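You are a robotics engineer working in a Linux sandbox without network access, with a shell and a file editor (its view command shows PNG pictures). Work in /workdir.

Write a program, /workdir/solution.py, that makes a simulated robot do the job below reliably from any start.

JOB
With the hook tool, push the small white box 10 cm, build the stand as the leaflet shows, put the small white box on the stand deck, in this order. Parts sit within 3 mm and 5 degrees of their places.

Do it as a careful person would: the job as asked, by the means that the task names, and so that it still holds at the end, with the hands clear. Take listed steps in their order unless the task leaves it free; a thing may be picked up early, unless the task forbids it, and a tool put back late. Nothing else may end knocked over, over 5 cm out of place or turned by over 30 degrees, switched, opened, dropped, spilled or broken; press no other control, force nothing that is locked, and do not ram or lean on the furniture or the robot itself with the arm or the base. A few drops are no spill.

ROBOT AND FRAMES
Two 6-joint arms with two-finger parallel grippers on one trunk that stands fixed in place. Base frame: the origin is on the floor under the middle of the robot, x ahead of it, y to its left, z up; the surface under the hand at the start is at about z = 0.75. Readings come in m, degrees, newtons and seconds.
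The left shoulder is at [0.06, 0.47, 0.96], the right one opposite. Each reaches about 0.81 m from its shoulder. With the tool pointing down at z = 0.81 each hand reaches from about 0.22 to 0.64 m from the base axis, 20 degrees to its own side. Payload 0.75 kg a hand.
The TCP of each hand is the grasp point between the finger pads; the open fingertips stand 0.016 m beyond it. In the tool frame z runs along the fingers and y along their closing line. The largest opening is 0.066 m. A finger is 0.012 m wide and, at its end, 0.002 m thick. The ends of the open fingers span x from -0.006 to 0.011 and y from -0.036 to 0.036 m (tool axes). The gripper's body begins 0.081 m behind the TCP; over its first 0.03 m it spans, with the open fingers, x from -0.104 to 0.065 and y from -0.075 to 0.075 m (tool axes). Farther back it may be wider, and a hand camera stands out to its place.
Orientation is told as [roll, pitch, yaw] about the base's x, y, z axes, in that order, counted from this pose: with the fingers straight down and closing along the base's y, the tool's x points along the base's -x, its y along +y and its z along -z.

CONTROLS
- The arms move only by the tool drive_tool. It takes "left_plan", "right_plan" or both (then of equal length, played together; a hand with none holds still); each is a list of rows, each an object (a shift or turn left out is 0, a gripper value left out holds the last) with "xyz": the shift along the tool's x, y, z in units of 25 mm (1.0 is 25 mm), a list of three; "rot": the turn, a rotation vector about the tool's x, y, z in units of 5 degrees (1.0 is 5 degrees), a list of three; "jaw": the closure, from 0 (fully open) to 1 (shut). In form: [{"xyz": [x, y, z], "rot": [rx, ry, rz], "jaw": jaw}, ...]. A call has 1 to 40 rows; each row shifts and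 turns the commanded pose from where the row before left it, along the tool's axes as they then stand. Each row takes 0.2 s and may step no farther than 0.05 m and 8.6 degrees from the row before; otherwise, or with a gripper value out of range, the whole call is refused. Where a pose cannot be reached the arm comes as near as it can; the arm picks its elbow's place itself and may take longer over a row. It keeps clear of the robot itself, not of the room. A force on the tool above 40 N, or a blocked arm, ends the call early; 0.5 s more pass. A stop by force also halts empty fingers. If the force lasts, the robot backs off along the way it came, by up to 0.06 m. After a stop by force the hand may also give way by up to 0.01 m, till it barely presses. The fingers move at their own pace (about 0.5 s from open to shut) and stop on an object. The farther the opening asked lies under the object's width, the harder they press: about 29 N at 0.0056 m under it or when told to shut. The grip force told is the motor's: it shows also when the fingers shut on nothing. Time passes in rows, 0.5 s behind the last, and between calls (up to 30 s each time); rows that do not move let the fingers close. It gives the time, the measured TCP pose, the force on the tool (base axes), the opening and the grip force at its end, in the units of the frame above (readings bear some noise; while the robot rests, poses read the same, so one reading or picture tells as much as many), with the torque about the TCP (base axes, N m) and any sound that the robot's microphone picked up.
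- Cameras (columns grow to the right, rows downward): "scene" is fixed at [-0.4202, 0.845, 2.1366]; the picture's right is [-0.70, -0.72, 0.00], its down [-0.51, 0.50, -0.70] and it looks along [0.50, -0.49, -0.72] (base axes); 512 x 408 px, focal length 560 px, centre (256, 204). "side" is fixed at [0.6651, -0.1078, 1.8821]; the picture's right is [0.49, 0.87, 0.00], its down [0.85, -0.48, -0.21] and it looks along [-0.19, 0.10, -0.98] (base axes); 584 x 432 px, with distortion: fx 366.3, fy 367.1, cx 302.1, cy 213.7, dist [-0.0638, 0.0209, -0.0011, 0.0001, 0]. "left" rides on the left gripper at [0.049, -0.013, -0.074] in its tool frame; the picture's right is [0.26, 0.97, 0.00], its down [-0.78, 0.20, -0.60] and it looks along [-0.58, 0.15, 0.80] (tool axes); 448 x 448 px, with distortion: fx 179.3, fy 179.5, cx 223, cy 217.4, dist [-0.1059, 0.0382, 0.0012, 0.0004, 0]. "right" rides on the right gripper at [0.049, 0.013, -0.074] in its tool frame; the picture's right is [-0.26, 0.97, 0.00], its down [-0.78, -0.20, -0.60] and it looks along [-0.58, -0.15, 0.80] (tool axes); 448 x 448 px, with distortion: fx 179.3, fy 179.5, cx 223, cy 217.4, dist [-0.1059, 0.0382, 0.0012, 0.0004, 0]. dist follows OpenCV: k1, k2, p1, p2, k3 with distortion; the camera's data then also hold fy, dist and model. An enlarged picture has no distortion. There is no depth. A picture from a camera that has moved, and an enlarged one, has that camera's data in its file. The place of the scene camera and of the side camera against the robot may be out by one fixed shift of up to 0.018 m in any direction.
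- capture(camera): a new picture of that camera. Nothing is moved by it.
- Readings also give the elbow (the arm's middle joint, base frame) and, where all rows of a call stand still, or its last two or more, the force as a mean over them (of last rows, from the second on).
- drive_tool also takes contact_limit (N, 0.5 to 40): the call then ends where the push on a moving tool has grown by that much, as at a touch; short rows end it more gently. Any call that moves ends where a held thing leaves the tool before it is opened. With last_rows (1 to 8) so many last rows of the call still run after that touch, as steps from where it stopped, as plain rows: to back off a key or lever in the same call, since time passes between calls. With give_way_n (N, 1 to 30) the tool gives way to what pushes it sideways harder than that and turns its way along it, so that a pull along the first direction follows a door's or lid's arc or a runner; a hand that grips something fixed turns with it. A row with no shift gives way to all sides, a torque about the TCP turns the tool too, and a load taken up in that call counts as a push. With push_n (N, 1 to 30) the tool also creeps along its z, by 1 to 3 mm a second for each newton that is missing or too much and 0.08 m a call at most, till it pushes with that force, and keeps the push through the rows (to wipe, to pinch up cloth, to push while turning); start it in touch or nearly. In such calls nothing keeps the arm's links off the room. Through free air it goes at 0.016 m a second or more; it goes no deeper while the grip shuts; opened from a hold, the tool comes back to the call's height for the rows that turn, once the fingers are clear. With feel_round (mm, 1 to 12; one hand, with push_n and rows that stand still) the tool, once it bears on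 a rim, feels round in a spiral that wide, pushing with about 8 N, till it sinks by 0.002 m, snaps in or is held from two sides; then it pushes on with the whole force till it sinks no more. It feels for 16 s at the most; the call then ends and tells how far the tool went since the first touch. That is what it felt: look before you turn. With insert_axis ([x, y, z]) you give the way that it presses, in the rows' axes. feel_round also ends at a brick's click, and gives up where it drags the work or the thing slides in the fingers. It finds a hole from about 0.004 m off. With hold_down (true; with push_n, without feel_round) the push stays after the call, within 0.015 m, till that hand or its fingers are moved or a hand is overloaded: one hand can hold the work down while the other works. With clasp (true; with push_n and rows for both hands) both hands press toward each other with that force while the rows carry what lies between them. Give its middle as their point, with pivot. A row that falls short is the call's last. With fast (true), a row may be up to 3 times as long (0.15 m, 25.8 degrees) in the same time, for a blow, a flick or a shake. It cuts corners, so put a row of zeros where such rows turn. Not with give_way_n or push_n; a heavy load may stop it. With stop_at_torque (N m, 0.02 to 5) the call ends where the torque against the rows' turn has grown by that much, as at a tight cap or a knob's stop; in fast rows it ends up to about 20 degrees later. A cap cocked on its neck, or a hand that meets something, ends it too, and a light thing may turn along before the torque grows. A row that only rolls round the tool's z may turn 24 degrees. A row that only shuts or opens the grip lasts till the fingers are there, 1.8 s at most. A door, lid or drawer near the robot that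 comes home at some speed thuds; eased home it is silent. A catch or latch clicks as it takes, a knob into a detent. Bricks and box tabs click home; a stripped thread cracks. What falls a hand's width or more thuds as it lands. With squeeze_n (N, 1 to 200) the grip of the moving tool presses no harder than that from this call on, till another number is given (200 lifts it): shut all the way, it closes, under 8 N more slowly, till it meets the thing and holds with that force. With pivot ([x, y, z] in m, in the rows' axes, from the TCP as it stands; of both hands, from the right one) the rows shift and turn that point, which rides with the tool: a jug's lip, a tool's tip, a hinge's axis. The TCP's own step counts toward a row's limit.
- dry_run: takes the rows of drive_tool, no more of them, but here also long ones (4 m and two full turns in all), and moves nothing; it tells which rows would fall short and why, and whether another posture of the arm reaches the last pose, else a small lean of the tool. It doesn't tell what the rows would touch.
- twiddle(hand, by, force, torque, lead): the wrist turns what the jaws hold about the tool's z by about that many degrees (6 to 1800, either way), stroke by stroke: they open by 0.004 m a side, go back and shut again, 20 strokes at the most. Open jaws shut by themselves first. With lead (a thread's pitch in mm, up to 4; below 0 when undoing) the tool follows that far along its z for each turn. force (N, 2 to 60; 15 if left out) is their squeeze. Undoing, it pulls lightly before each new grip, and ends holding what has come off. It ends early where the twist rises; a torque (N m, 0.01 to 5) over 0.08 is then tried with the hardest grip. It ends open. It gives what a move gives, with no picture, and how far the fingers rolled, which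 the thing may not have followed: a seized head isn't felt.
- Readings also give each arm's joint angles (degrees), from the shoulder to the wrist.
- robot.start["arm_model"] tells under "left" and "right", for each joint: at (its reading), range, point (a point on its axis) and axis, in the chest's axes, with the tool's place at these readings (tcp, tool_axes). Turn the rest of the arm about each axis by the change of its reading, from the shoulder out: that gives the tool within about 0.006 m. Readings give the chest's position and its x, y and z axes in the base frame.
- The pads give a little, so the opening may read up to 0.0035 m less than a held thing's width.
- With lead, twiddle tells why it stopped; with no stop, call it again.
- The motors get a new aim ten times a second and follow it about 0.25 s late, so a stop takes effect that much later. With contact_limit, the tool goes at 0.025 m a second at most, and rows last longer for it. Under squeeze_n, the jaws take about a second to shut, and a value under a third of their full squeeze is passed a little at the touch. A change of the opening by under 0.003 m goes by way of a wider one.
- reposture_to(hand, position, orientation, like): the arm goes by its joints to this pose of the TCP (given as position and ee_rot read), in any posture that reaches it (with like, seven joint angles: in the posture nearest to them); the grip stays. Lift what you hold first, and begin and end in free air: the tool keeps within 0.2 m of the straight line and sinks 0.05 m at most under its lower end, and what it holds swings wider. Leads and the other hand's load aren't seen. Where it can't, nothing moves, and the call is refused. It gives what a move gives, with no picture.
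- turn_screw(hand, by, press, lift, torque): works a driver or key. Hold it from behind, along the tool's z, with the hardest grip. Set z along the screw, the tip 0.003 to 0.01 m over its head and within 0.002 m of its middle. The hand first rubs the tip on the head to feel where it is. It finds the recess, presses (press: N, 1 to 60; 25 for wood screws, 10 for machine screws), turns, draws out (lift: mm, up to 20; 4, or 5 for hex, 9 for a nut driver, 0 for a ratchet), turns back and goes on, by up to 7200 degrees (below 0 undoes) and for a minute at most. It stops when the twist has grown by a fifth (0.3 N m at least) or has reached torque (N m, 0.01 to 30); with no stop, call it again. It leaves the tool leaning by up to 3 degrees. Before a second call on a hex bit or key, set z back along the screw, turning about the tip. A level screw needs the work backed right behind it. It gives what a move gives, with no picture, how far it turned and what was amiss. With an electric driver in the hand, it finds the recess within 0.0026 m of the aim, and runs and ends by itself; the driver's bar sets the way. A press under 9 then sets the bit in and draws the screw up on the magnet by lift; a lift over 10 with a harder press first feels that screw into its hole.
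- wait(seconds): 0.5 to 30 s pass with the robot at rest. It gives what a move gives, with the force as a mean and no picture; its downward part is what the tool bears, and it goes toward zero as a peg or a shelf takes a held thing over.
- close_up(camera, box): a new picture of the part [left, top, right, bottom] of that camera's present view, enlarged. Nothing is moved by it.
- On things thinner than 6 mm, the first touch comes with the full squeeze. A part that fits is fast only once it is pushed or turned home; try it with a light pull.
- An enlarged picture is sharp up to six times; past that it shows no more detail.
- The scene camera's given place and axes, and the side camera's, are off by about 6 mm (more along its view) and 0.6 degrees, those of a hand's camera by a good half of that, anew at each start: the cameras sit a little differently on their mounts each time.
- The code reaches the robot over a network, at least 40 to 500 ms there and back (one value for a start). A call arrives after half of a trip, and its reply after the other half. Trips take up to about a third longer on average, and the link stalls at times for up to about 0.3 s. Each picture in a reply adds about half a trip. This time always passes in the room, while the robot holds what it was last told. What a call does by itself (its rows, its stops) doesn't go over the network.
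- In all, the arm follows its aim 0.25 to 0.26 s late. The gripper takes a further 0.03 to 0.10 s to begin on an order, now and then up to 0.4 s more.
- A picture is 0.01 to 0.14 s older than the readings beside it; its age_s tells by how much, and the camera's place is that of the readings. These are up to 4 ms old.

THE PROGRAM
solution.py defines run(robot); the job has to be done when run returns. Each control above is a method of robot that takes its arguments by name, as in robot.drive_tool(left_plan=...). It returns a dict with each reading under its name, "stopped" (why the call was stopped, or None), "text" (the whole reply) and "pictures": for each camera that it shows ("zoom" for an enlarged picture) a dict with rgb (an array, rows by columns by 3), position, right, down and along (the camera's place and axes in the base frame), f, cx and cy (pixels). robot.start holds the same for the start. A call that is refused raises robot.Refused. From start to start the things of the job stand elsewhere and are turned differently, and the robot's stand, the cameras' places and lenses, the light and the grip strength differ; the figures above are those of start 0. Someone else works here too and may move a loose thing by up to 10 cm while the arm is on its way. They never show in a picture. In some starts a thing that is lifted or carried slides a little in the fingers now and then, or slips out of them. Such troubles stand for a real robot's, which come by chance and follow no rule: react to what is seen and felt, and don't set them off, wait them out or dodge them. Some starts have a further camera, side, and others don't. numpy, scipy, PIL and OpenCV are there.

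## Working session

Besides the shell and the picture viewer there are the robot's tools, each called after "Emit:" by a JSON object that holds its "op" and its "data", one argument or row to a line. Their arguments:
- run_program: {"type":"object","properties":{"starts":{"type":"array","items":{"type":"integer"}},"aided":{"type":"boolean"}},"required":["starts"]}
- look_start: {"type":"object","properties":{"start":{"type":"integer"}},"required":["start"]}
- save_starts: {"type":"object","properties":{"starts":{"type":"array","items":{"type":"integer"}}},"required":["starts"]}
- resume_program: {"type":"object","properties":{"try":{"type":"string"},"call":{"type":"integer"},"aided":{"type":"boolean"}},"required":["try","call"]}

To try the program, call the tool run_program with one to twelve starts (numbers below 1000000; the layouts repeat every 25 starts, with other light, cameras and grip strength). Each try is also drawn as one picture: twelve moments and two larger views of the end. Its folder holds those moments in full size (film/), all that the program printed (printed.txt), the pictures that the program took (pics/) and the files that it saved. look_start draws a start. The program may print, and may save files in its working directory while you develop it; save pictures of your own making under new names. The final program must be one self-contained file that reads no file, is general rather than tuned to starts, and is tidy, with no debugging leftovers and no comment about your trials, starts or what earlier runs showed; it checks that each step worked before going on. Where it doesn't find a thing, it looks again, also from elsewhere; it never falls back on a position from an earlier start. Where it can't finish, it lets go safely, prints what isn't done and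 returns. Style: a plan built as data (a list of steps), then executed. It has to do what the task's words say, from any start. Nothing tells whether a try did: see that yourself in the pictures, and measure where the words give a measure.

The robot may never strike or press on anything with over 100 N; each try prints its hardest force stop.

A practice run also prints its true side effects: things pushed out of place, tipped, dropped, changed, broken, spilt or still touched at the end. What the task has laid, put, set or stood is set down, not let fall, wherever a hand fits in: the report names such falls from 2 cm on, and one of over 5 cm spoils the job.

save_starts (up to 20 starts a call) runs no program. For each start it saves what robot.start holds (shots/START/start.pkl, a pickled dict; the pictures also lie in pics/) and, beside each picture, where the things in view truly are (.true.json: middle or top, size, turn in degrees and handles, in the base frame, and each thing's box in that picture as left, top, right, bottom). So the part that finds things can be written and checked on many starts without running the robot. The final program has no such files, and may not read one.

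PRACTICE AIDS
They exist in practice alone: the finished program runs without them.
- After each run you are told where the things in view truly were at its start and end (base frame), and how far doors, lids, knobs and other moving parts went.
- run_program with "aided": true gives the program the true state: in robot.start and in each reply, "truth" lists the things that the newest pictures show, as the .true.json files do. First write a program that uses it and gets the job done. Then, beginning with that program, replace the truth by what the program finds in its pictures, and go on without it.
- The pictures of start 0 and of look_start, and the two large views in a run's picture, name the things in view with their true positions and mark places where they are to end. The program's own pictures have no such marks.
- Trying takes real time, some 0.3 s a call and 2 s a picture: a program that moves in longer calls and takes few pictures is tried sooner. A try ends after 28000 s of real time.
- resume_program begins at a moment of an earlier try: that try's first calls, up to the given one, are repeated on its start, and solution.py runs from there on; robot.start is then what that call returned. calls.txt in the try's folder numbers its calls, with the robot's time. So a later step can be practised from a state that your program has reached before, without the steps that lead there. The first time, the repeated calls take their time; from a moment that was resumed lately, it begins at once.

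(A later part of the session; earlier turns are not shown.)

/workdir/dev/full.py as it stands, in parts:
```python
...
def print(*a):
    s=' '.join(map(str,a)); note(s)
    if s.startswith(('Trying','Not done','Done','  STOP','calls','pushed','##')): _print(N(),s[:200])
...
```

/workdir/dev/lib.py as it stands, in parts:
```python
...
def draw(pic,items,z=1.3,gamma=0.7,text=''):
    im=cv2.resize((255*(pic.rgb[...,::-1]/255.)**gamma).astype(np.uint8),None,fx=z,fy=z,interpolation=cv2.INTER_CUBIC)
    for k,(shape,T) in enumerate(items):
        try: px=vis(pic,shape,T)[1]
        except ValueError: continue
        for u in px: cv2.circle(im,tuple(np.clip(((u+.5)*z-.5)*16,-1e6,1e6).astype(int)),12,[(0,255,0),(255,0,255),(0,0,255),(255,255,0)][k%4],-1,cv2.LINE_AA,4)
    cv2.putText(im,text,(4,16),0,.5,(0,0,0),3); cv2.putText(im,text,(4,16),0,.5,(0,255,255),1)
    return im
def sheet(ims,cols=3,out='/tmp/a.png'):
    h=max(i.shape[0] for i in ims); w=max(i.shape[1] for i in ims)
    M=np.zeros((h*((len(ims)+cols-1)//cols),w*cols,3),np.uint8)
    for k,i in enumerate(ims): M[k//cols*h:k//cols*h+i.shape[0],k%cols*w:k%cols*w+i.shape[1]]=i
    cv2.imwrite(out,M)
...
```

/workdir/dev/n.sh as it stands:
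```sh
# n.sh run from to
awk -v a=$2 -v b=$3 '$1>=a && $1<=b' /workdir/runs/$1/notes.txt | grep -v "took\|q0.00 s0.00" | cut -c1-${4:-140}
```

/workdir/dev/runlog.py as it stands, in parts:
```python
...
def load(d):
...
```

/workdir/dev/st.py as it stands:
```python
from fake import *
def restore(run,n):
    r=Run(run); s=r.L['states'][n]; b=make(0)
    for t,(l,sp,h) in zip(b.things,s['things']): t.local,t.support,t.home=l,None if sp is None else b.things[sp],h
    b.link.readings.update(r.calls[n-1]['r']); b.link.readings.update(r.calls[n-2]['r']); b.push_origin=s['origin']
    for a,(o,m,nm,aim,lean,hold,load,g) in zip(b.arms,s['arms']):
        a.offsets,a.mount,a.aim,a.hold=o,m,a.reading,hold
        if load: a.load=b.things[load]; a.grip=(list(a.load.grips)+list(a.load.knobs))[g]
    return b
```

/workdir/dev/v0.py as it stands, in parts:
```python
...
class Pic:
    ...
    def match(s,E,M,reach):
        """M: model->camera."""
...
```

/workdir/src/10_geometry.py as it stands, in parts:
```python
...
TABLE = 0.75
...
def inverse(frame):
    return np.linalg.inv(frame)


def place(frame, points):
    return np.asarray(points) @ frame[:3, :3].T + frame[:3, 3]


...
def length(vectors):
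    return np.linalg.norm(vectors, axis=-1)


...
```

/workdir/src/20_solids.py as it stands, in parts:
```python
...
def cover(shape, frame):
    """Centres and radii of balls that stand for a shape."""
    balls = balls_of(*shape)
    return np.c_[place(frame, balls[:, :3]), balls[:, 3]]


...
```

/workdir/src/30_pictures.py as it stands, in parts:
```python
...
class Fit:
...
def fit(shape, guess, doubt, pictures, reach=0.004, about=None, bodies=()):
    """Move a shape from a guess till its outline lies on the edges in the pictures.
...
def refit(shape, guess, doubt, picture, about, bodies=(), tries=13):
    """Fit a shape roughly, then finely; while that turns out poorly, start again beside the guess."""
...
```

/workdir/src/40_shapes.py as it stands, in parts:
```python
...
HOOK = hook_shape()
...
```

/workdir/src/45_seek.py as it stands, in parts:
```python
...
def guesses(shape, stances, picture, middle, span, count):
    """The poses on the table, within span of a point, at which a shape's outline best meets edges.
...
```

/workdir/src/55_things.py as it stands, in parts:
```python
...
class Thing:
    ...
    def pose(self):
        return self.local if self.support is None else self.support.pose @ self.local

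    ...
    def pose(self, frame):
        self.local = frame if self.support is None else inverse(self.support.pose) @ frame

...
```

View /workdir/runs/029_start159/film.png

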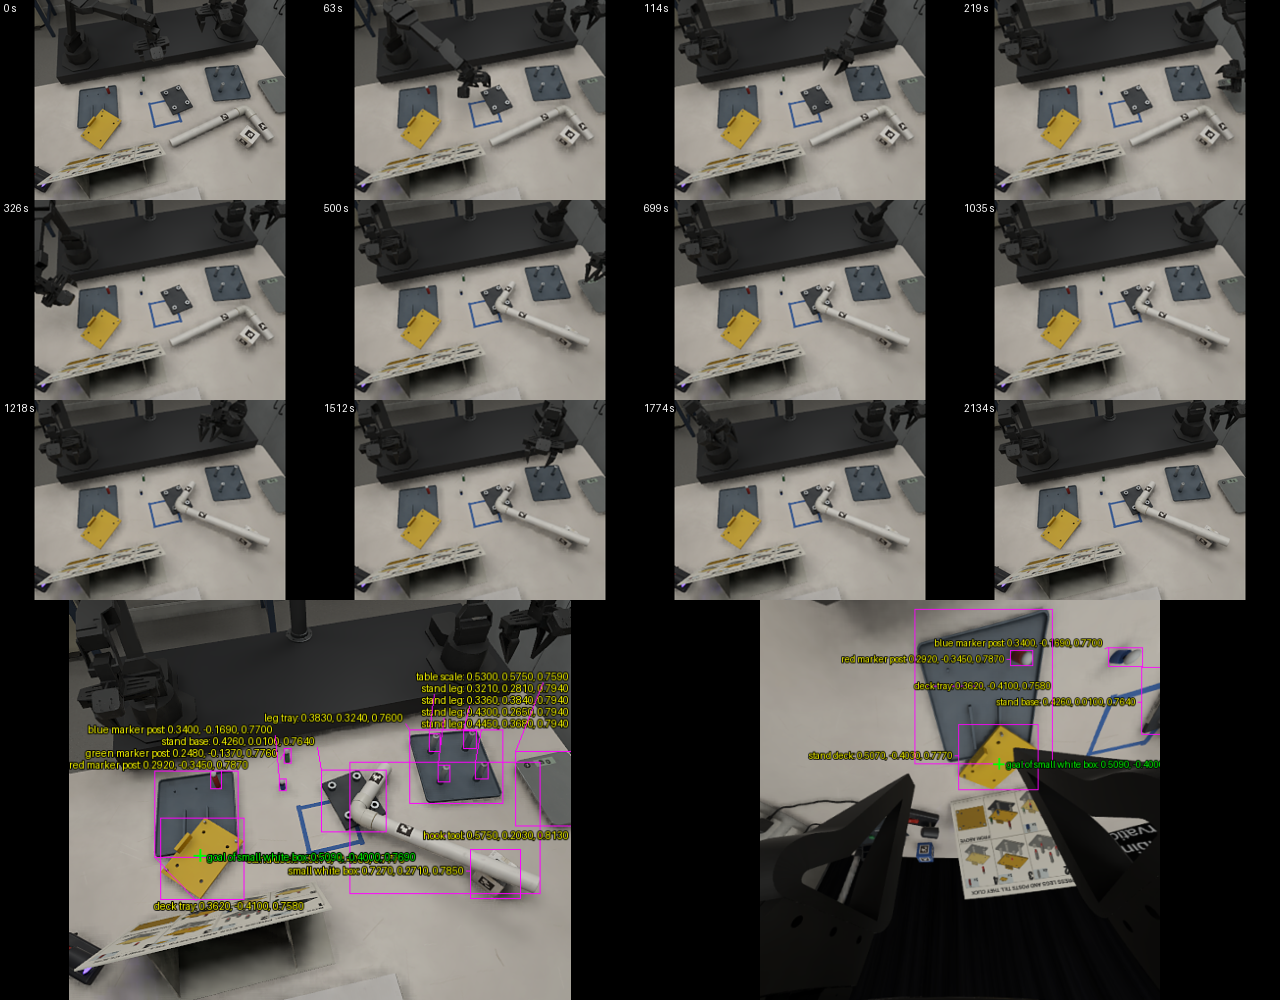

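```bash
cd /workdir; bash dev/n.sh 029_start159 135 185; bash dev/n.sh 029_start162 140 195; sed -n 68,175p src/55_things.py; cat src/45_seek.py; sed -n 60,125p src/30_pictures.py
```

```text
136 p41 sight l hook q0.93 s0.96 ok at [579.2 339.1 777.7] [-1.9 0.8 -78.1] d[-0.3 1.1 -0.2] 
136 take hook l22 leeway 9
140 p42 sight l hook q0.95 s0.50 ok at [580.6 340.3 776.1] [-1.3 0.7 -78.1] d[1.4 1.2 -1.6] 
148 settle 3 nudges, miss [-0.4 0.5 -1.4 -0.2 0.0 -0.0]
151 p43 hold l hook q0.86 w39.3 [0.3 -0.0 0.1 -0.5 -0.6 0.1] 
154 p44 hold l hook q0.81 w39.0 [1.0 -0.1 2.6 -1.4 -3.0 0.6] 
155 p45 sight l box q0.76 s0.81 ok at [734.4 268.3 749.0] [-0.3 0.2 30.4] d[0.4 -0.0 0.2] 
156   STOP 156 stopped in row 8 (left hand): the held thing left the tool; the commanded pose is now the measured one
157 Trying to push the box with the hook: the left arm was stopped (stopped in row 8 (left hand): the held thing left the tool; the commande
157 release hook at [445.7 16.2 929.9] [-23.9 12.4 30.6] w0.0
163 p46 seek hook at [576.4 184.0]: 1
166 p47 sight l hook q0.56 s0.75 NO at [492.0 -15.2 803.4] [-11.3 0.5 42.8] d[0.6 -6.2 -19.0] 
169 p48 seek hook at [500.0 250.0]: 1
172 p49 sight l hook q0.10 s0.84 NO at [520.1 -61.5 796.6] [-8.7 3.9 54.1] d[-0.4 2.0 0.1] 
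175 p50 seek hook at [730.0 250.0]: 0
178 p51 seek hook at [500.0 0.0]: 1
181 p52 sight l hook q0.31 s0.96 NO at [304.8 175.5 788.5] [5.0 3.2 -43.6] d[-0.7 2.5 9.4] 
184 p53 seek hook at [730.0 0.0]: 0
143 p43 sight l hook q0.99 s0.40 ok at [614.3 476.7 773.6] [-1.5 -0.3 -84.2] d[1.6 -1.2 -5.1] 
151 settle 3 nudges, miss [0.1 -0.5 -0.4 0.1 0.0 0.1]
154 p44 hold l hook q0.83 w39.4 [-0.4 -0.4 0.2 1.4 -0.1 -0.4] 
158 p45 hold l hook q0.78 w40.7 [-2.4 -0.1 1.3 -7.2 15.7 -2.9] 
159 p46 sight l box q0.92 s0.55 ok at [691.7 420.7 749.8] [0.1 -0.0 6.8] d[-0.1 -0.0 0.6] 
163 settle 1 nudges, miss [-0.3 -0.1 -1.1 -0.0 -0.2 -0.2]
165 p47 sight l box q0.25 s0.31 NO at [600.4 413.6 749.9] [0.1 -0.0 10.6] d[-1.0 3.6 -0.0] 
166 p48 sight l box q0.21 s0.38 NO at [600.6 409.2 750.0] [0.1 -0.0 24.8] d[-0.7 -0.8 0.0] 
167 p49 sight l box q0.26 s0.21 NO at [608.3 405.1 749.9] [0.1 0.0 -10.9] d[6.9 -4.9 -0.0] 
168 p50 sight l box q0.12 s0.42 NO at [597.8 411.7 749.9] [0.1 -0.1 38.1] d[-3.5 1.7 -0.0] 
169 p51 sight l box q0.24 s0.22 NO at [607.3 401.5 749.9] [0.1 0.0 -22.4] d[5.9 -8.5 -0.0] 
170 p52 sight l box q0.24 s0.28 NO at [592.5 412.5 750.0] [0.0 -0.1 52.1] d[-8.9 2.5 0.1] 
176 p53 sight l box q0.22 s0.62 NO at [586.1 409.9 750.2] [0.0 0.1 0.8] d[0.6 1.8 0.2] 
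179 p54 sight r box q0.23 s1.00 NO at [586.4 411.5 750.3] [0.0 0.0 3.7] d[0.9 3.4 0.4] 
182 p55 sight r box q0.33 s1.00 NO at [585.7 410.8 749.6] [-0.1 -0.2 2.1] d[0.2 2.7 -0.3] 
187 p56 seek box at [585.5 408.0]: 1
190 p57 sight r box q0.94 s1.00 ok at [566.7 410.3 750.5] [-0.1 -0.2 -1.1] d[-0.8 -0.9 0.9] 
190 pushed 125.5
190 == lay the hook down (503 s)
class Thing:
    """A thing: where the search for it begins, its symmetry, how it may rest and, once seen, where it is."""
    name: str
    shape: list
    near: tuple
    fold: int
    doubt: tuple = RESTING
    grips: list = ()
    lift: float = 0.0
    squeeze: float = 200
    colour: str = None
    knobs: list = ()
    support: "Thing" = None
    local: np.ndarray = None
    home: np.ndarray = None
    facing: tuple = (1, 0, 0)
    fallen: bool = False
    picture: Picture = None

    @property
    def known(self):
        return self.local is not None and (self.support is None or self.support.known)

    @property
    def pose(self):
        return self.local if self.support is None else self.support.pose @ self.local

    @pose.setter
    def pose(self, frame):
        self.local = frame if self.support is None else inverse(self.support.pose) @ frame

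    def stands_on(self, other):
        return self.support is not None and (self.support is other or self.support.stands_on(other))

    def rest_on(self, support):
        frame, self.support = self.pose, support
        self.pose = frame

    def lose(self):
        if self.known:
            self.facing = self.pose[:3, 0]
        self.near, self.support, self.local = self.middle[:2], None, None

    @property
    def centre(self):
        points = balls_of(*self.shape)[:, :3]
        return (points.min(0) + points.max(0)) / 2

    @property
    def radius(self):
        return length(balls_of(*self.shape)[:, :3] - self.centre).max()

    @property
    def middle(self):
        return place(self.pose, self.centre) if self.known else np.r_[self.near, TABLE]

    @property
    def slant(self):
        """How far from straight above it is seen best."""
        return (42 if self.fold == ROUND else 25) * DEG

    @property
    def spins(self):
        return [spin(2 * np.pi * index / self.fold) for index in range(self.fold)]

    @property
    def stances(self):
        """The poses in which it can rest, each with the order of its symmetry about the vertical."""
        if self.fold == ROUND:
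            return [(pose(self.lift * Z), np.inf), (pose(0.011 * Z, turn(90 * DEG * Y)), 1)]
        return [(pose(self.lift * Z), self.fold)]

    def unspun(self, frame):
        """Of the poses that look like a given one, the one that is turned least from how it last stood."""
        return max((frame @ turning for turning in self.spins), key=lambda each: each[:3, 0] @ self.facing)

    def seen(self, guess, picture, bodies, **options):
        """Fit it near a guess; if it has fallen it may lean on something, and a rod that lies is tried end for end."""
        middle, doubt = place(guess, self.centre), np.maximum(self.doubt, FALLEN) if self.fallen else self.doubt
        starts = [guess] + [turned(guess, np.pi * Z, middle)] * int(self.fold == ROUND and guess[2, 2] < 0.5)
        fits = [refit(self.shape, start, doubt, picture, pose(middle), bodies, **options) for start in starts]
        for found in fits:
            found.quality *= min(1, found.shown / (0.2 if self.known else 0.4)) * self.has_colour(found.pose, picture)
        return max(fits, key=lambda found: found.quality)

    def has_colour(self, frame, picture):
        """Whether a picture shows the colour that it would have at a pose."""
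        if not self.colour:
            return True
        low = place(frame, np.outer(np.linspace(0.002, 0.012, 6), Z))
        face = low + 0.007 * unit(np.cross(frame[:3, 2], np.cross(picture.eye - low, frame[:3, 2])))
        logs = np.median(np.log(picture.colours(picture.pixels(face)) + 12), 0)
        hues = {name: logs @ hue for name, hue in HUES.items()}
        return max(hues, key=hues.get) == self.colour and hues[self.colour] > 0.12


def tipped(box):
    """Read the tag on the box's upper face. If that isn't the lid, returns the box's pose with x toward the lid."""
    cells = [(x, y, BOX_SIDE) for x, y in itertools.product(np.linspace(0.0085, -0.0085, 4), repeat=2)]
    matches = []
    for tag, turning in itertools.product(BOX_TAGS, box.spins):
        points = place(box.pose @ turning, cells)
        greys = box.picture.colours(box.picture.pixels(points)).mean(1)
        agree = (greys > (greys.min() + greys.max()) / 2) == [bit == "1" for bit in f"{tag:016b}"]
        matches.append((np.sum(agree | ~box.picture.shows(points)), tag, box.pose @ turning))
    count, tag, frame = max(matches, key=lambda match: match[0])
    return frame if count >= 14 and tag != BOX_TAGS[0] else None


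# ---------------------------------------------------------------- seeking shapes in pictures

def edge_maps(picture, zoom):
    """For a contrast, maps of how clear an edge lies near each pixel, one for each of 16 normals."""
    logs = np.log(cv2.resize(picture.smooth, None, fx=zoom, fy=zoom, interpolation=cv2.INTER_AREA) + 12)
    slopes = np.array([cv2.Sobel(logs, -1, 1, 0), cv2.Sobel(logs, -1, 0, 1)]) / 4
    angles = np.arange(16) * np.pi / 8
    drops = -np.tensordot(np.c_[np.cos(angles), np.sin(angles)].astype(np.float32), slopes, 1)
    rows, columns = np.indices(logs.shape[:2])
    pixels = (np.c_[columns.ravel(), rows.ravel()] + 0.5) / zoom - 0.5
    ahead = place(picture.camera, 0.2 * np.c_[(pixels - picture.middle) / picture.focus, [1] * len(pixels)])
    blind = ~picture.shows(ahead).reshape(rows.shape)

    @functools.cache
    def maps(contrast):
        response = drops @ np.float32(contrast) if any(contrast) else length(drops) / 1.7
        clear = np.clip((response - 0.7 * abs(np.roll(response, 4, 0)) - 0.025) / 0.08, 0, 1)
        near = np.array([cv2.blur(cv2.dilate(layer, np.ones((3, 3))), (3, 3)) for layer in clear])
        near[:, blind] = 0.3
        return np.pad(near, ((0, 0), (1, 1), (1, 1)), constant_values=0.3)

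    return maps


def guesses(shape, stances, picture, middle, span, count):
    """The poses on the table, within span of a point, at which a shape's outline best meets edges.

    Each stance is a pose in which the shape can rest, with the order of its symmetry about the vertical.
    """
    balls = cover(shape, pose())[:, :3]
    centre = (balls.min(0) + balls.max(0)) / 2
    radius = length(balls - centre).max()
    step = np.clip(radius / 16, 0.0025, 0.01)
    zoom = min(1, 2.5 * length(middle - picture.eye) / (step * picture.focus))
    maps, ranked = edge_maps(picture, zoom), []
    tiles = int(np.ceil(span / (24 * step)))
    width = 2 * span / tiles
    steps = np.arange(-width / 2, width / 2, step)
    shifts = np.array(list(itertools.product(steps, steps, [0])))
    offsets = (np.arange(tiles) + 0.5) * width - span
    for (stance, fold), x, y in itertools.product(stances, offsets, offsets):
        for yaw in np.linspace(0, 2 * np.pi / fold, 1 + int(4 * radius / step / fold), endpoint=False):
            frame = flat(middle[0] + x, middle[1] + y, yaw) @ shifted(stance, -place(stance, centre) * (1, 1, 0))
            outline = picture.outline(shape, frame)
            points, _, normals, contrasts = (column[::1 + len(column) // 90] for column in outline)
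            sectors = np.round(bearing(normals.T) * 8 / np.pi).astype(int) % 16
            pixels = ((picture.pixels(place(frame, points)[:, None] + shifts) + 0.5) * zoom + 1).astype(int)
            scores = np.zeros(len(shifts))
            for contrast, sector, (columns, rows) in zip(contrasts, sectors, pixels.transpose(0, 2, 1)):
                layer = maps(tuple(contrast))[sector]
                scores += layer.take(np.ravel_multi_index((rows, columns), layer.shape, "clip")) / len(points)
            ranked.append((scores.max(), shifted(frame, shifts[scores.argmax()])))
    kept = []
    for _, frame in sorted(ranked, key=lambda entry: -entry[0]):
        if len(kept) < count and all(length(place(frame, balls) - place(other, balls)).max() > 4 * step
                                     for other in kept):
            kept.append(frame)
    return kept


@dataclass
class Fit:
    pose: np.ndarray
    quality: float = 0.0
    shown: float = 0.0
    hits: int = 0


def fit(shape, guess, doubt, pictures, reach=0.004, about=None, bodies=()):
    """Move a shape from a guess till its outline lies on the edges in the pictures.

    doubt holds the guess's deviations along and round the axes of the frame about (the shape's
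    own if left out); edges are sought reach metres wide. The quality is the share of the visible
    outline that ends on an edge.
    """
    about = guess if about is None else about
    doubt, local = np.array(doubt, float), inverse(about) @ guess
    x, result = np.zeros(6), Fit(guess)

    def residuals(y):
        frame = about @ twist(y * doubt) @ local
        gaps = [((picture.pixels(place(frame, points)) - edge) * normals).sum(1) / width
                for picture, points, normals, width, edge, _ in matches]
        return np.concatenate(gaps), 4 * np.concatenate([match[-1] for match in matches])

    for share in (1, 0.8, 0.6, 0.4, 0.2, 0, 0):
        matches, result.shown = [], 0
        for picture in pictures:
            outline = picture.outline(shape, result.pose)
            shown = picture.shows(place(result.pose, outline[0]), bodies)
            points, pixels, normals, contrasts = (column[shown] for column in outline)
            result.shown = max(result.shown, shown.sum() / max(len(shown), 1))
            if len(points) > 10:
                scale = picture.focus / np.median(length(place(result.pose, points) - picture.eye))
                width = 2.5 * np.clip(reach * scale / 2.5, 1, 20) ** share
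                matches.append((picture, points, normals, width, *picture.edges(pixels, normals, contrasts, width)))
        if not matches:
            return Fit(guess)
        x = solve(residuals, x, (0.7, 0.4, 0.25))
        result.pose = about @ twist(x * doubt) @ local
    gaps, weights = residuals(x)
    result.hits = np.sum((abs(gaps) < 0.5) & (weights > 0.8))
    result.quality = result.hits / len(gaps)
    return result


def refit(shape, guess, doubt, picture, about, bodies=(), tries=13):
    """Fit a shape roughly, then finely; while that turns out poorly, start again beside the guess."""
    steps = [step for step in np.diag(doubt) / 2 if step @ ([1] * 3 + [0.04] * 3) > 0.0018]
    best = Fit(guess)
    for step in ([np.zeros(6)] + [sign * step for step in steps for sign in (1, -1)])[:tries]:
        found = Fit(about @ twist(step) @ inverse(about) @ guess)
        for reach in (0.006, 0.002):
            found = fit(shape, found.pose, doubt, [picture], reach, found.pose @ inverse(guess) @ about, bodies)
        if found.quality > best.quality + 0.04:
            best = found
        if best.quality > 0.8:
            break
    return best
```

```bash
cd /workdir; python dev/v.py 029_start162 45 46 47 53 56 57; cp /tmp/a.png /tmp/b.png; python dev/v.py 029_start159 44 46 47 48 49 51; cat dev/lib.py; cat dev/v.py; sed -n 1,58p src/30_pictures.py
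```

```text
import sys,glob,pickle,time; sys.path.insert(0,'/workdir/dev')
for _f in sorted(glob.glob('/workdir/src/*.py')): exec(compile(open(_f).read(),_f,'exec'))
import runlog, explib
np.set_printoptions(linewidth=220,suppress=True,formatter={'float':lambda v:'%.2f'%v})
def stated(d): return pose(d['position'],Rotation.from_matrix(np.array([d['right'],d['down'],d['along']]).T).as_matrix())
def draw(pic,items,z=1.3,gamma=0.7,text=''):
    im=cv2.resize((255*(pic.rgb[...,::-1]/255.)**gamma).astype(np.uint8),None,fx=z,fy=z,interpolation=cv2.INTER_CUBIC)
    for k,(shape,T) in enumerate(items):
        try: px=vis(pic,shape,T)[1]
        except ValueError: continue
        for u in px: cv2.circle(im,tuple(np.clip(((u+.5)*z-.5)*16,-1e6,1e6).astype(int)),12,[(0,255,0),(255,0,255),(0,0,255),(255,255,0)][k%4],-1,cv2.LINE_AA,4)
    cv2.putText(im,text,(4,16),0,.5,(0,0,0),3); cv2.putText(im,text,(4,16),0,.5,(0,255,255),1)
    return im
def sheet(ims,cols=3,out='/tmp/a.png'):
    h=max(i.shape[0] for i in ims); w=max(i.shape[1] for i in ims)
    M=np.zeros((h*((len(ims)+cols-1)//cols),w*cols,3),np.uint8)
    for k,i in enumerate(ims): M[k//cols*h:k//cols*h+i.shape[0],k%cols*w:k%cols*w+i.shape[1]]=i
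    cv2.imwrite(out,M)
def dims(make,p0,items,doubt,rounds=(8,6,4,3,2.5,2.5),ps=0.004):
    """items: [pictures,pose,(extra arg)]"""
    from scipy.spatial import cKDTree
    p=np.array(p0,float); doubt=np.array(doubt,float)
    for width in rounds:
        A=np.eye(len(p))/ps**2; b=np.zeros(len(p)); qs=[]
        Hs=[]
        for it in items:
            Jp,Jx,R,W=[],[],[],[]
            for pic in it[0]:
                mk=lambda p:make(*p,*getattr(pic,'extra',()))
                T=it[1]; P,px,n,c=vis(pic,mk(p),T)
                if len(P)<10: continue
                q,w=pic.edges(px,n,c,width); eye=place(inverse(T),pic.eye)
                res=lambda P,T:((pic.pixels(place(T,P))-q)*n).sum(1)
                r=res(P,T); J=[]
                for k in range(len(p)):
                    d=p.copy(); d[k]+=1e-7; F=np.vstack([e for s in mk(d) for e in s.outline(eye)])[:,:3]; dd,idx=cKDTree(F).query(P)
                    J.append((res(F[idx],T)-r)/1e-7*(dd<1e-6))
                Jp.append(np.array(J).T); Jx.append(np.array([(res(P,T@twist(d*1e-6))-r)/1e-6 for d in np.eye(6)]).T); R.append(r); W.append(w/(1+(r/(width/2.5))**2)**2)
            if not R: continue
            Jp,Jx,r,w=np.vstack(Jp),np.vstack(Jx),np.concatenate(R),np.concatenate(W); qs.append(np.mean((abs(r)<1.2)&(w>.1)))
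            Hx=np.linalg.inv(Jx.T@(Jx*w[:,None])+np.diag(1/doubt**2)); C=Jp.T@(Jx*w[:,None]); g=Jx.T@(w*r)
            if len(it)>2: g=g+untwist(inverse(it[2])@it[1])/doubt**2
            A+=Jp.T@(Jp*w[:,None])-C@Hx@C.T; b+=Jp.T@(w*r)-C@Hx@g; Hs.append((it,Hx,C,g))
        dp=-np.linalg.solve(A,b); p=p+dp
        for it,Hx,C,g in Hs: it[1]=it[1]@twist(-Hx@(g+C.T@dp))
    print(p*1e3,'q',np.array(qs))
    return p
class Run:
    def __init__(s,d):
        s.d=d=glob.glob(f'/workdir/runs/{d}')[0] if not d.startswith('/') else d; s.name=d.split('/')[-1]; s.start=int(d.split('start')[-1])
        s.L=pickle.load(open(d+'/log.pkl','rb')); s.calls,s.pics,s.fits=s.L['calls'],s.L['pics'],s.L['fits']
        s.files=sorted([f for f in glob.glob(d+'/pics/*_zoom.png')],key=lambda f:int(f.split('/')[-1].split('_')[0]))
        zs=[k+1 for k,c in enumerate(s.calls) if c['name']=='close_up']; s.files=s.files[len(s.files)-len(zs):] if len(s.files)>len(zs) else s.files
        s.file=dict(zip(zs,s.files))
    def pic(s,i):
        e=s.pics[i]; p=Picture(dict(rgb=cv2.imread(s.file[e['n']])[...,::-1].copy(),f=e['f'],cx=e['c'][0],cy=e['c'][1]),e['camera'],[(finger_blinds(e['opening']),e['tool'])]); p.e=e; return p
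    def view(s,i,z=.8,gamma=.7):
        p=s.pic(i); last={}; i%=len(s.pics)
        for f in s.fits:
            if i in f['pics'] and f['name']!='?' and f['quality']>=last.get(f['name'],f)['quality']-.03: last[f['name']]=f
        return draw(p,[(shape_of(n),f['pose']) for n,f in last.items()],z,gamma,'%d c%d %s '%(i,p.e['n'],p.e['side'][0])+' '.join('%s %.2f'%(n[:5],f['quality']) for n,f in last.items()))
    def truth(s,name): return [t for t in s.L['start']['truth'] if t['name']==name and 'centre' in t]
def shape_of(n):
    n=n.split()[0]
    return post_shape(n) if n in PINS else globals().get(n.upper(),LEG)
def fake_arm(side):
    a=Arm.__new__(Arm); a.side=side; a.sign=1 if side=='left' else -1; a.shoulder=np.array([.06,.47*a.sign,.96]); a.offsets=np.zeros(6); return a
def reading(r,h): return pose(r[h+'_position'],explib.rpy(r[h+'_ee_rot']))
def jlog(r,h,lo,hi):
    a=fake_arm(h); prev=None; F=lambda v:' '.join('%5.2f'%x for x in v)
    for k,c in enumerate(r.calls):
        if h+'_position' not in c['r']: continue
        q=a.backward(reading(c['r'],h))/DEG; m=a.backward(c['arms'][h]['aim'])/DEG
        if lo<=k+1<=hi: print(k+1,'%2d'%len(c['kw'].get(h+'_plan',[])),'dq',F(np.clip(q-prev,-9,9)),'| lag',F(m-q),'| q',np.round(q).astype(int) if k+1==lo else '',c['r'][h+'_ft_force'])
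        prev=q
def plot(rows,out='/tmp/a.png',W=1500,H=150,xs=None):
    im=np.full((H*len(rows),W,3),255,np.uint8)
    for k,(name,series,lo,hi) in enumerate(rows):
        n=len(series[0]); fy=lambda v:(k*H+(hi-np.clip(v,lo,hi))/(hi-lo)*(H-1)); fx=lambda i:i*(W-1)/max(n-1,1)
        for i in range(0,n,10): cv2.line(im,(int(fx(i)),k*H),(int(fx(i)),k*H+H),(230,230,230)); k==0 and cv2.putText(im,str(i),(int(fx(i)),H-4),0,.35,(0,0,0))
        cv2.line(im,(0,int(fy(0))),(W,int(fy(0))),(200,200,200)); cv2.line(im,(0,k*H),(W,k*H),(0,0,0))
        for s,c in zip(series,[(200,0,0),(0,0,220),(0,150,0),(0,0,0)]):
            P=np.c_[fx(np.arange(n)),fy(np.array(s))].astype(np.int32); cv2.polylines(im,[P],False,c,1,cv2.LINE_AA); [cv2.circle(im,tuple(map(int,p)),2,c,-1) for p in P]
        cv2.putText(im,'%s [%g,%g]'%(name,lo,hi),(4,k*H+14),0,.45,(0,0,0))
    cv2.imwrite(out,im)

def vis(pic,shape,T):
    o=pic.outline(shape,T); m=pic.shows(place(T,o[0])); return [c[m] for c in o]
def tp(t,dz=None): return flat(*t['centre'][:2],t['yaw']*DEG,t['foot_top_z'][0] if dz is None else t['centre'][2]+dz)
import sys; sys.path.insert(0,'/workdir/dev')
from lib import *
r=Run(sys.argv[1]); I=[int(a) for a in sys.argv[2:]]
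sheet([r.view(i,.8) for i in I],4 if len(I)>6 or len(I)==4 else 3)


# ---------------------------------------------------------------- fitting shapes to pictures

class Picture:
    """A picture without distortion, the pose of its camera and the bodies that block its view."""

    def __init__(self, shot, camera, blinds=()):
        self.rgb = shot["rgb"]
        self.smooth = cv2.GaussianBlur(self.rgb.astype(np.float32), (0, 0), 0.7)
        self.focus, self.middle = shot["f"], np.array([shot["cx"], shot["cy"]]) - 0.5
        self.camera, self.blinds = camera, list(blinds)

    @property
    def eye(self):
        return self.camera[:3, 3]

    def pixels(self, points):
        local = (points - self.eye) @ self.camera[:3, :3]
        return local[..., :2] / np.maximum(local[..., 2:], 1e-3) * self.focus + self.middle

    def shows(self, points, bodies=()):
        pixels = self.pixels(points)
        inside = ((pixels > 2) & (pixels < np.array(self.rgb.shape[1::-1]) - 3)).all(-1)
        return inside & ~hidden(points, self.eye, self.blinds + list(bodies))

    def colours(self, pixels):
        grid = np.clip(pixels, -1e4, 1e4).astype(np.float32).reshape(len(pixels), -1, 2)
        colours = cv2.remap(self.smooth, grid, None, cv2.INTER_LINEAR, borderMode=cv2.BORDER_REPLICATE)
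        return colours.reshape(*pixels.shape[:-1], 3)

    def outline(self, shape, frame):
        """The outline of a shape: points in its frame, and their pixels, normals and contrasts."""
        eye = place(inverse(frame), self.eye)
        rows = np.vstack([part for solid in shape for part in solid.outline(eye)])
        rows = rows[~hidden(rows[:, :3], eye, [(shape, pose())])]
        pixels = self.pixels(place(frame, rows[:, :3]))
        along, out = (self.pixels(place(frame, rows[:, :3] + 1e-4 * rows[:, k:k + 3])) - pixels for k in (3, 6))
        normals = unit(along[:, ::-1] * (1, -1))
        return rows[:, :3], pixels, normals * np.sign((normals * out).sum(1))[:, None], rows[:, 9:]

    def edges(self, pixels, normals, contrasts, reach):
        """The best edge within reach of each outline sample, and how clear it is (0 to 1)."""
        steps = np.arange(-int(reach) - 3, int(reach) + 4)
        across = pixels[:, None] + steps[:, None] * normals[:, None]
        along = (normals[:, ::-1] * (1, -1))[:, None]
        profile = np.mean([self.colours(across + side * along) for side in (-1.5, 0, 1.5)], 0)
        drop = np.log(profile[:, :-2] + 12) - np.log(profile[:, 2:] + 12)
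        signed = contrasts.any(1)[:, None]
        response = np.where(signed, (drop * contrasts[:, None]).sum(2), length(drop) / 1.7)
        inner = response[:, 2:-2]
        peaks = (inner >= response[:, 1:-3]) & (inner >= response[:, 3:-1])
        score = peaks * np.minimum(inner, 0.25 + 0.2 * inner) * np.exp(-0.5 * (steps[3:-3] / reach) ** 2)
        window = score.argmax(1)[:, None] + np.arange(5)
        slope = length(profile[:, :-2] - profile[:, 2:]) * (response > 0)
        mass = np.take_along_axis(slope, window, 1) ** 2 + 1e-9
        offset = (mass * steps[1:-1][window]).sum(1) / mass.sum(1)
        strength = np.take_along_axis(response, window, 1)[:, 2] * (score.max(1) > 0)
```

View /tmp/a.png

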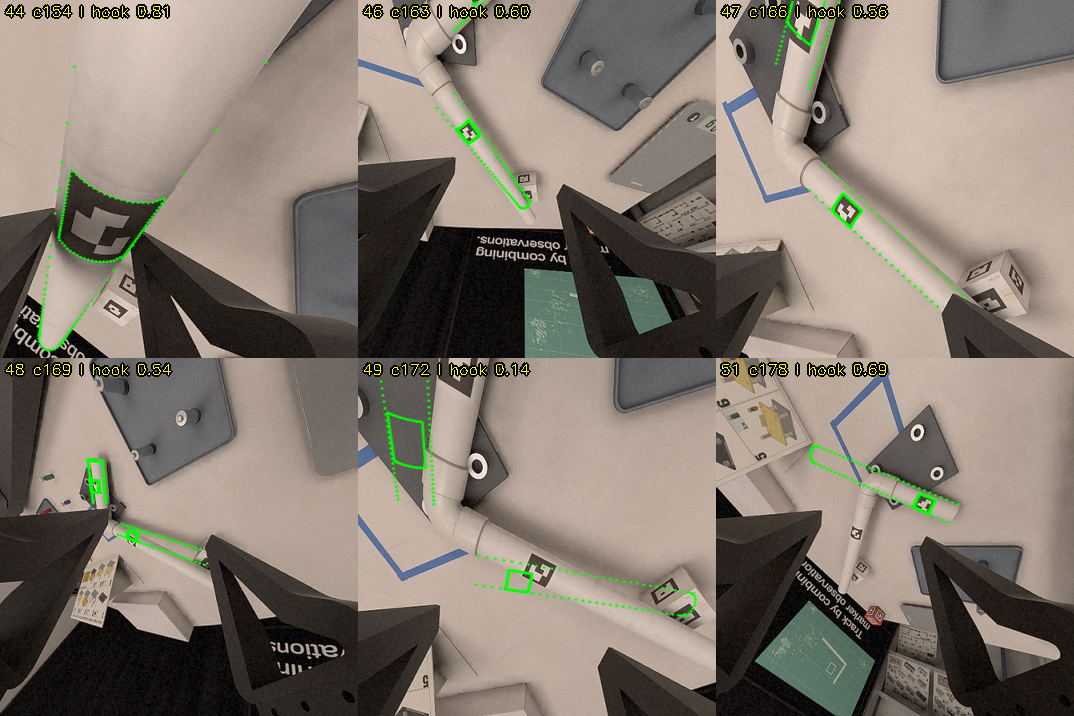

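View /tmp/b.png

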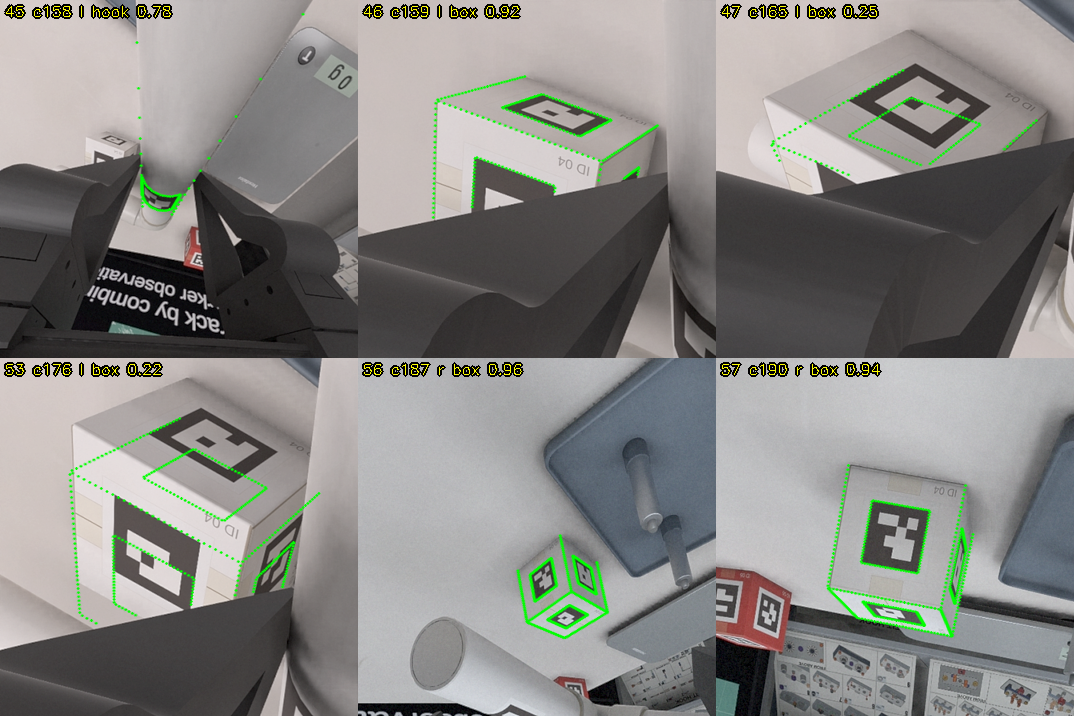

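```bash
cd /workdir/dev; cat > /tmp/t.py <<'EOF'
from st import *
r=Run('029_start159')
g=pose((.492,-.015,.803),Rotation.from_euler('xyz',(-11,-5,43),True).as_matrix())
P=[r.pic(i) for i in (46,47,49,51)]
D=(.03,.03,.03,.3,.2,.15)
for reach in (.02,.01,.005,.002,.002):
    f=fit(HOOK,g,D,P,reach); g=f.pose; print(f.quality,g[:3,3]*1e3,Rotation.from_matrix(g[:3,:3]).as_euler('xyz',True))
pickle.dump(g,open('/tmp/hook159.pkl','wb'))
sheet([draw(p,[(HOOK,g)],.8) for p in P],4)
b=restore('029_start159',max(k for k in r.L['states'] if k<150)); h=b.hook
bodies=[(t.shape,t.pose) for t in b.things if t is not h]
import re
for l in open(r.d+'/notes.txt'):
    m=re.match(r'(\d+) p(\d+) (seek|sight . )\s*hook',l)
    if m and 157<int(m[1])<264:
        p=r.pic(int(m[2])); f=refit(HOOK,g,D,p,pose(place(g,h.centre)),bodies,1); print(l.strip()[:50],'| q%.2f s%.2f err %.0f'%(f.quality,f.shown,1e3*length(cover(HOOK,f.pose)-cover(HOOK,g)).max()))
EOF
PYTHONPATH=.:$PYTHONPATH python /tmp/t.py; sed -n 95,217p ../src/20_solids.py
```

```text
0.7807486631016043 [496.72 -8.08 796.81] [-6.85 -7.36 46.56]
0.7796791443850267 [496.73 -8.08 796.78] [-6.83 -7.37 46.56]
0.7807486631016043 [496.73 -8.08 796.78] [-6.85 -7.36 46.56]
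0.7585470085470085 [496.71 -8.12 796.98] [-7.07 -7.29 46.55]
0.7564102564102564 [496.71 -8.13 797.05] [-7.13 -7.26 46.54]
163 p46 seek hook at [576.4 184.0]: 1 | q0.89 s0.56 err 4
166 p47 sight l hook q0.56 s0.75 NO at [492.0 -15. | q0.80 s0.73 err 11
169 p48 seek hook at [500.0 250.0]: 1 | q0.86 s0.92 err 3
172 p49 sight l hook q0.10 s0.84 NO at [520.1 -61. | q0.96 s0.68 err 3
175 p50 seek hook at [730.0 250.0]: 0 | q0.71 s0.18 err 12
178 p51 seek hook at [500.0 0.0]: 1 | q0.86 s1.00 err 4
181 p52 sight l hook q0.31 s0.96 NO at [304.8 175. | q0.85 s0.93 err 2
184 p53 seek hook at [730.0 0.0]: 0 | q0.75 s0.34 err 4
187 p54 seek hook at [270.0 250.0]: 0 | q0.78 s0.60 err 4
190 p55 seek hook at [500.0 500.0]: 0 | q0.74 s0.43 err 15
193 p56 seek hook at [730.0 500.0]: 0 | q0.73 s0.50 err 14
198 p57 seek hook at [270.0 0.0]: 1 | q0.81 s1.00 err 9
203 p58 sight l hook q0.11 s0.85 NO at [534.2 23.6 | q0.82 s0.54 err 11
206 p59 seek hook at [270.0 500.0]: 0 | q0.81 s0.71 err 14
209 p60 seek hook at [576.4 184.0]: 0 | q0.90 s0.74 err 7
212 p61 seek hook at [500.0 250.0]: 1 | q0.86 s0.95 err 4
215 p62 sight l hook q0.59 s0.96 NO at [496.1 -8.9 | q0.90 s0.95 err 3
218 p63 seek hook at [730.0 250.0]: 0 | q0.77 s0.18 err 8
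221 p64 seek hook at [500.0 0.0]: 0 | q0.83 s1.00 err 5
224 p65 seek hook at [730.0 0.0]: 0 | q0.85 s0.49 err 5
227 p66 seek hook at [270.0 250.0]: 0 | q0.77 s0.93 err 15
231 p67 seek hook at [500.0 500.0]: 0 | q0.75 s0.93 err 7
234 p68 seek hook at [730.0 500.0]: 0 | q0.00 s0.00 err 0
239 p69 seek hook at [270.0 0.0]: 0 | q0.75 s0.99 err 8
244 p70 seek hook at [270.0 500.0]: 0 | q0.75 s0.74 err 14
249 p71 seek hook at [500.0 -250.0]: 0 | q0.85 s0.50 err 33
252 p72 seek hook at [730.0 -250.0]: 0 | q0.00 s0.00 err 0
255 p73 seek hook at [270.0 -250.0]: 0 | q0.69 s1.00 err 7
258 p74 seek hook at [500.0 -500.0]: 0 | q0.60 s1.00 err 11
261 p75 seek hook at [730.0 -500.0]: 0 | q0.44 s0.80 err 15
        nearest = -(points[:, :2] * rays[:, :2]).sum(1) / rate
        excess = ((points[:, :2] ** 2).sum(1) - (self.radius - 2e-4) ** 2) / rate
        half = np.sqrt(np.maximum(nearest ** 2 - excess, 0))
        ends = np.array([-points[:, 2], self.span - points[:, 2]]) / rays[:, 2]
        return np.maximum(nearest - half, ends.min(0)).clip(1e-3) < np.minimum(nearest + half, ends.max(0)).clip(max=1)

    def distance(self, points):
        points = (points - self.a) @ self.axes
        beyond = np.stack([length(points[..., :2]) - self.radius,
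                           abs(points[..., 2] - self.span / 2) - self.span / 2], -1)
        return length(np.maximum(beyond, 0)) + np.minimum(beyond.max(-1), 0)

    def balls(self):
        inset = min(self.radius, self.span / 2) * self.axes[:, 2]
        centres = np.linspace(self.a + inset, self.b - inset, 1 + int(self.span / self.radius))
        return [(*centre, self.radius) for centre in centres]


def upright(at, low, high, radius, *looks, **more):
    return Rod((*at, low), (*at, high), radius, *looks, **more)


class Ball:
    def __init__(self, centre, radius, contrast=None):
        self.centre, self.radius, self.contrast = np.array(centre, float), radius, contrast

    def outline(self, eye):
        toward = eye - self.centre
        sine = min(self.radius / length(toward), 1)
        rim = (self.centre + sine ** 2 * toward, turn(swing(Z, toward)), self.radius * np.sqrt(1 - sine ** 2))
        return [circle(*rim, self.contrast)] if self.contrast else []

    def stops(self, points, rays):
        share = (((self.centre - points) * rays).sum(1) / (rays ** 2).sum(1)).clip(0, 1)
        return self.distance(points + share[:, None] * rays) < -2e-4

    def distance(self, points):
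        return length(points - self.centre) - self.radius

    def balls(self):
        return [(*self.centre, self.radius)]


class Balls:
    """Many balls, each a row of centre and radius, that are only in the way."""

    def __init__(self, rows):
        self.rows = rows

    def stops(self, points, rays):
        share = (((self.rows[:, None, :3] - points) * rays).sum(2) / (rays ** 2).sum(1)).clip(0, 1)
        return (length(points + share[..., None] * rays - self.rows[:, None, :3]) < self.rows[:, 3:]).any(0)

    def distance(self, points):
        return (length(points[..., None, :] - self.rows[:, :3]) - self.rows[:, 3]).min(-1)

    def balls(self):
        return self.rows


class Print:
    """A polygon printed on a solid."""

    def __init__(self, corners, contrast):
        self.corners = np.array(corners, float)
        self.lines = [line(a, b, (a + b) / 2 - self.corners.mean(0), contrast)
                      for a, b in zip(self.corners, np.roll(self.corners, 1, 0))]

    def outline(self, eye):
        return self.lines

    def stops(self, points, rays):
        return np.zeros(len(points), bool)

    def distance(self, points):
        return np.full(points.shape[:-1], np.inf)

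    def balls(self):
        return []


def hidden(points, eye, bodies):
    """Which points are hidden from the eye by the bodies, each a shape with its pose."""
    result = np.zeros(len(points), bool)
    for shape, frame in bodies:
        local = place(inverse(frame), points)
        rays = place(inverse(frame), eye) - local
        for solid in shape:
            result |= solid.stops(local, rays)
    return result


def distance(points, shape, frame):
    local = place(inverse(frame), points)
    return np.min([solid.distance(local) for solid in shape], 0)


@functools.lru_cache(64)
def balls_of(*solids):
    return np.array([ball for solid in solids for ball in solid.balls()])


def cover(shape, frame):
    """Centres and radii of balls that stand for a shape."""
    balls = balls_of(*shape)
    return np.c_[place(frame, balls[:, :3]), balls[:, 3]]


def gaps_to(balls, bodies):
    """The gap from each set of balls to each body, as far as it is under 5 cm."""
    gaps = np.full((len(bodies), *balls.shape[:-1]), 0.05)
    for row, body in zip(gaps, bodies):
        own = cover(*body)
        middle = own[:, :3].mean(0)
        near = length(balls[..., :3] - middle) - balls[..., 3] < (length(own[:, :3] - middle) + own[:, 3]).max() + 0.05
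        row[near] = np.minimum(0.05, distance(balls[near][:, :3], *body) - balls[near][:, 3])
    return gaps.min(-1).T


def surround(shape, frame, margin):
    """Points round a shape, a margin away from it."""
    balls = cover(shape, frame)
    return np.vstack([balls[:, :3] + np.outer(balls[:, 3] + margin, way) for way in (X, Y, -X, -Y)])
```

View /tmp/a.png

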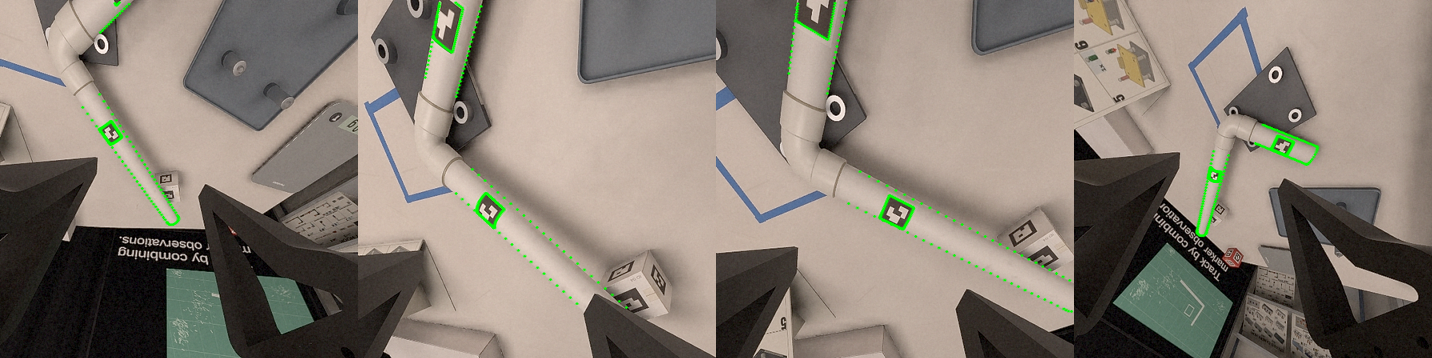

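```bash
cd /workdir/dev; cat > /tmp/t.py <<'EOF'
from st import *
import re
r=Run('029_start159'); g=pickle.load(open('/tmp/hook159.pkl','rb'))
b=restore('029_start159',max(k for k in r.L['states'] if k<150)); h=b.hook
bodies=[(t.shape,t.pose) for t in b.things if t is not h]
err=lambda T:1e3*length(cover(HOOK,T)-cover(HOOK,g)).max()
def rf(T,D,p,reaches):
    about=pose(place(T,h.centre)); f=Fit(T)
    for reach in reaches: f=fit(HOOK,f.pose,D,[p],reach,f.pose@inverse(T)@about,bodies)
    f.quality*=min(1,f.shown/.4); return f
for l in open(r.d+'/notes.txt'):
    m=re.match(r'(\d+) p(\d+) seek hook at \[(.*)\]',l)
    if m and int(m[2]) in map(int,sys.argv[1:]):
        p=r.pic(int(m[2])); spot=np.r_[np.array(m[3].split(),float)/1e3,TABLE]; out=[]; t0=time.time()
        for hgt in (0,.035,.07):
            G=guesses(HOOK,[(pose((h.lift+hgt)*Z),1)],p,spot,.15,8); o='g%3.0f'%min(map(err,G))
            for D,reaches in (((.02,.02,.03,.15,.15,.12),(.006,.002)),((.02,.02,.03,.15,.15,.12),(.018,.006,.002)),((.04,.04,.04,.25,.25,.2),(.03,.012,.006,.002))):
                f=max((rf(T,D,p,reaches) for T in G),key=lambda f:f.quality); o+=' %.2f/%3.0f'%(f.quality,err(f.pose))
            out.append(o)
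        print(m[2],' | '.join(out),'%.0fs'%(time.time()-t0),flush=True)
EOF
export OMP_NUM_THREADS=1 OPENBLAS_NUM_THREADS=1 PYTHONPATH=.:$PYTHONPATH; python /tmp/t.py 46 48 51 54 55 56 57 > /tmp/o1 & python /tmp/t.py 59 60 61 64 66 67 69 > /tmp/o2; wait; cat /tmp/o1 /tmp/o2
```

```text
46 g 80 0.81/ 33 0.89/  4 0.89/  4 | g 47 0.89/  4 0.89/  4 0.89/  4 | g 69 0.78/ 32 0.89/  4 0.89/  4 18s
48 g 85 0.86/  5 0.86/  3 0.86/  3 | g 48 0.86/  7 0.86/  3 0.86/  3 | g101 0.45/113 0.59/ 33 0.59/ 32 17s
51 g431 0.70/438 0.67/445 0.71/441 | g439 0.71/441 0.71/441 0.71/441 | g443 0.40/567 0.42/495 0.47/474 16s
54 g429 0.34/447 0.42/442 0.41/390 | g439 0.35/508 0.45/411 0.45/410 | g418 0.41/407 0.41/407 0.39/459 18s
55 g296 0.44/714 0.46/744 0.58/750 | g278 0.43/404 0.43/404 0.48/786 | g278 0.44/426 0.54/795 0.56/296 17s
56 g745 0.48/750 0.45/780 0.51/766 | g681 0.51/676 0.52/678 0.52/677 | g277 0.51/326 0.52/322 0.53/321 16s
57 g576 0.52/628 0.54/622 0.44/586 | g566 0.50/628 0.47/632 0.48/634 | g615 0.33/654 0.35/650 0.35/822 18s
59 g569 0.33/810 0.40/803 0.41/683 | g459 0.50/816 0.48/818 0.49/818 | g470 0.45/811 0.45/813 0.43/813 16s
60 g 82 0.42/531 0.55/ 22 0.90/  7 | g 47 0.90/  7 0.90/  7 0.90/  7 | g 76 0.44/ 88 0.46/517 0.44/ 87 17s
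61 g 80 0.65/ 83 0.64/ 84 0.55/ 56 | g 57 0.61/ 56 0.61/ 55 0.61/ 55 | g398 0.56/396 0.56/470 0.55/376 14s
64 g120 0.42/801 0.46/506 0.44/477 | g298 0.48/473 0.45/474 0.46/494 | g481 0.48/503 0.51/532 0.52/481 16s
66 g346 0.39/476 0.48/558 0.46/480 | g308 0.38/305 0.36/356 0.38/747 | g355 0.42/339 0.46/336 0.45/498 16s
67 g213 0.42/311 0.48/324 0.43/414 | g168 0.47/467 0.48/468 0.47/462 | g181 0.42/256 0.42/252 0.52/248 15s
69 g509 0.42/831 0.41/813 0.41/560 | g473 0.41/549 0.40/604 0.43/541 | g503 0.42/656 0.42/522 0.47/624 16s
```

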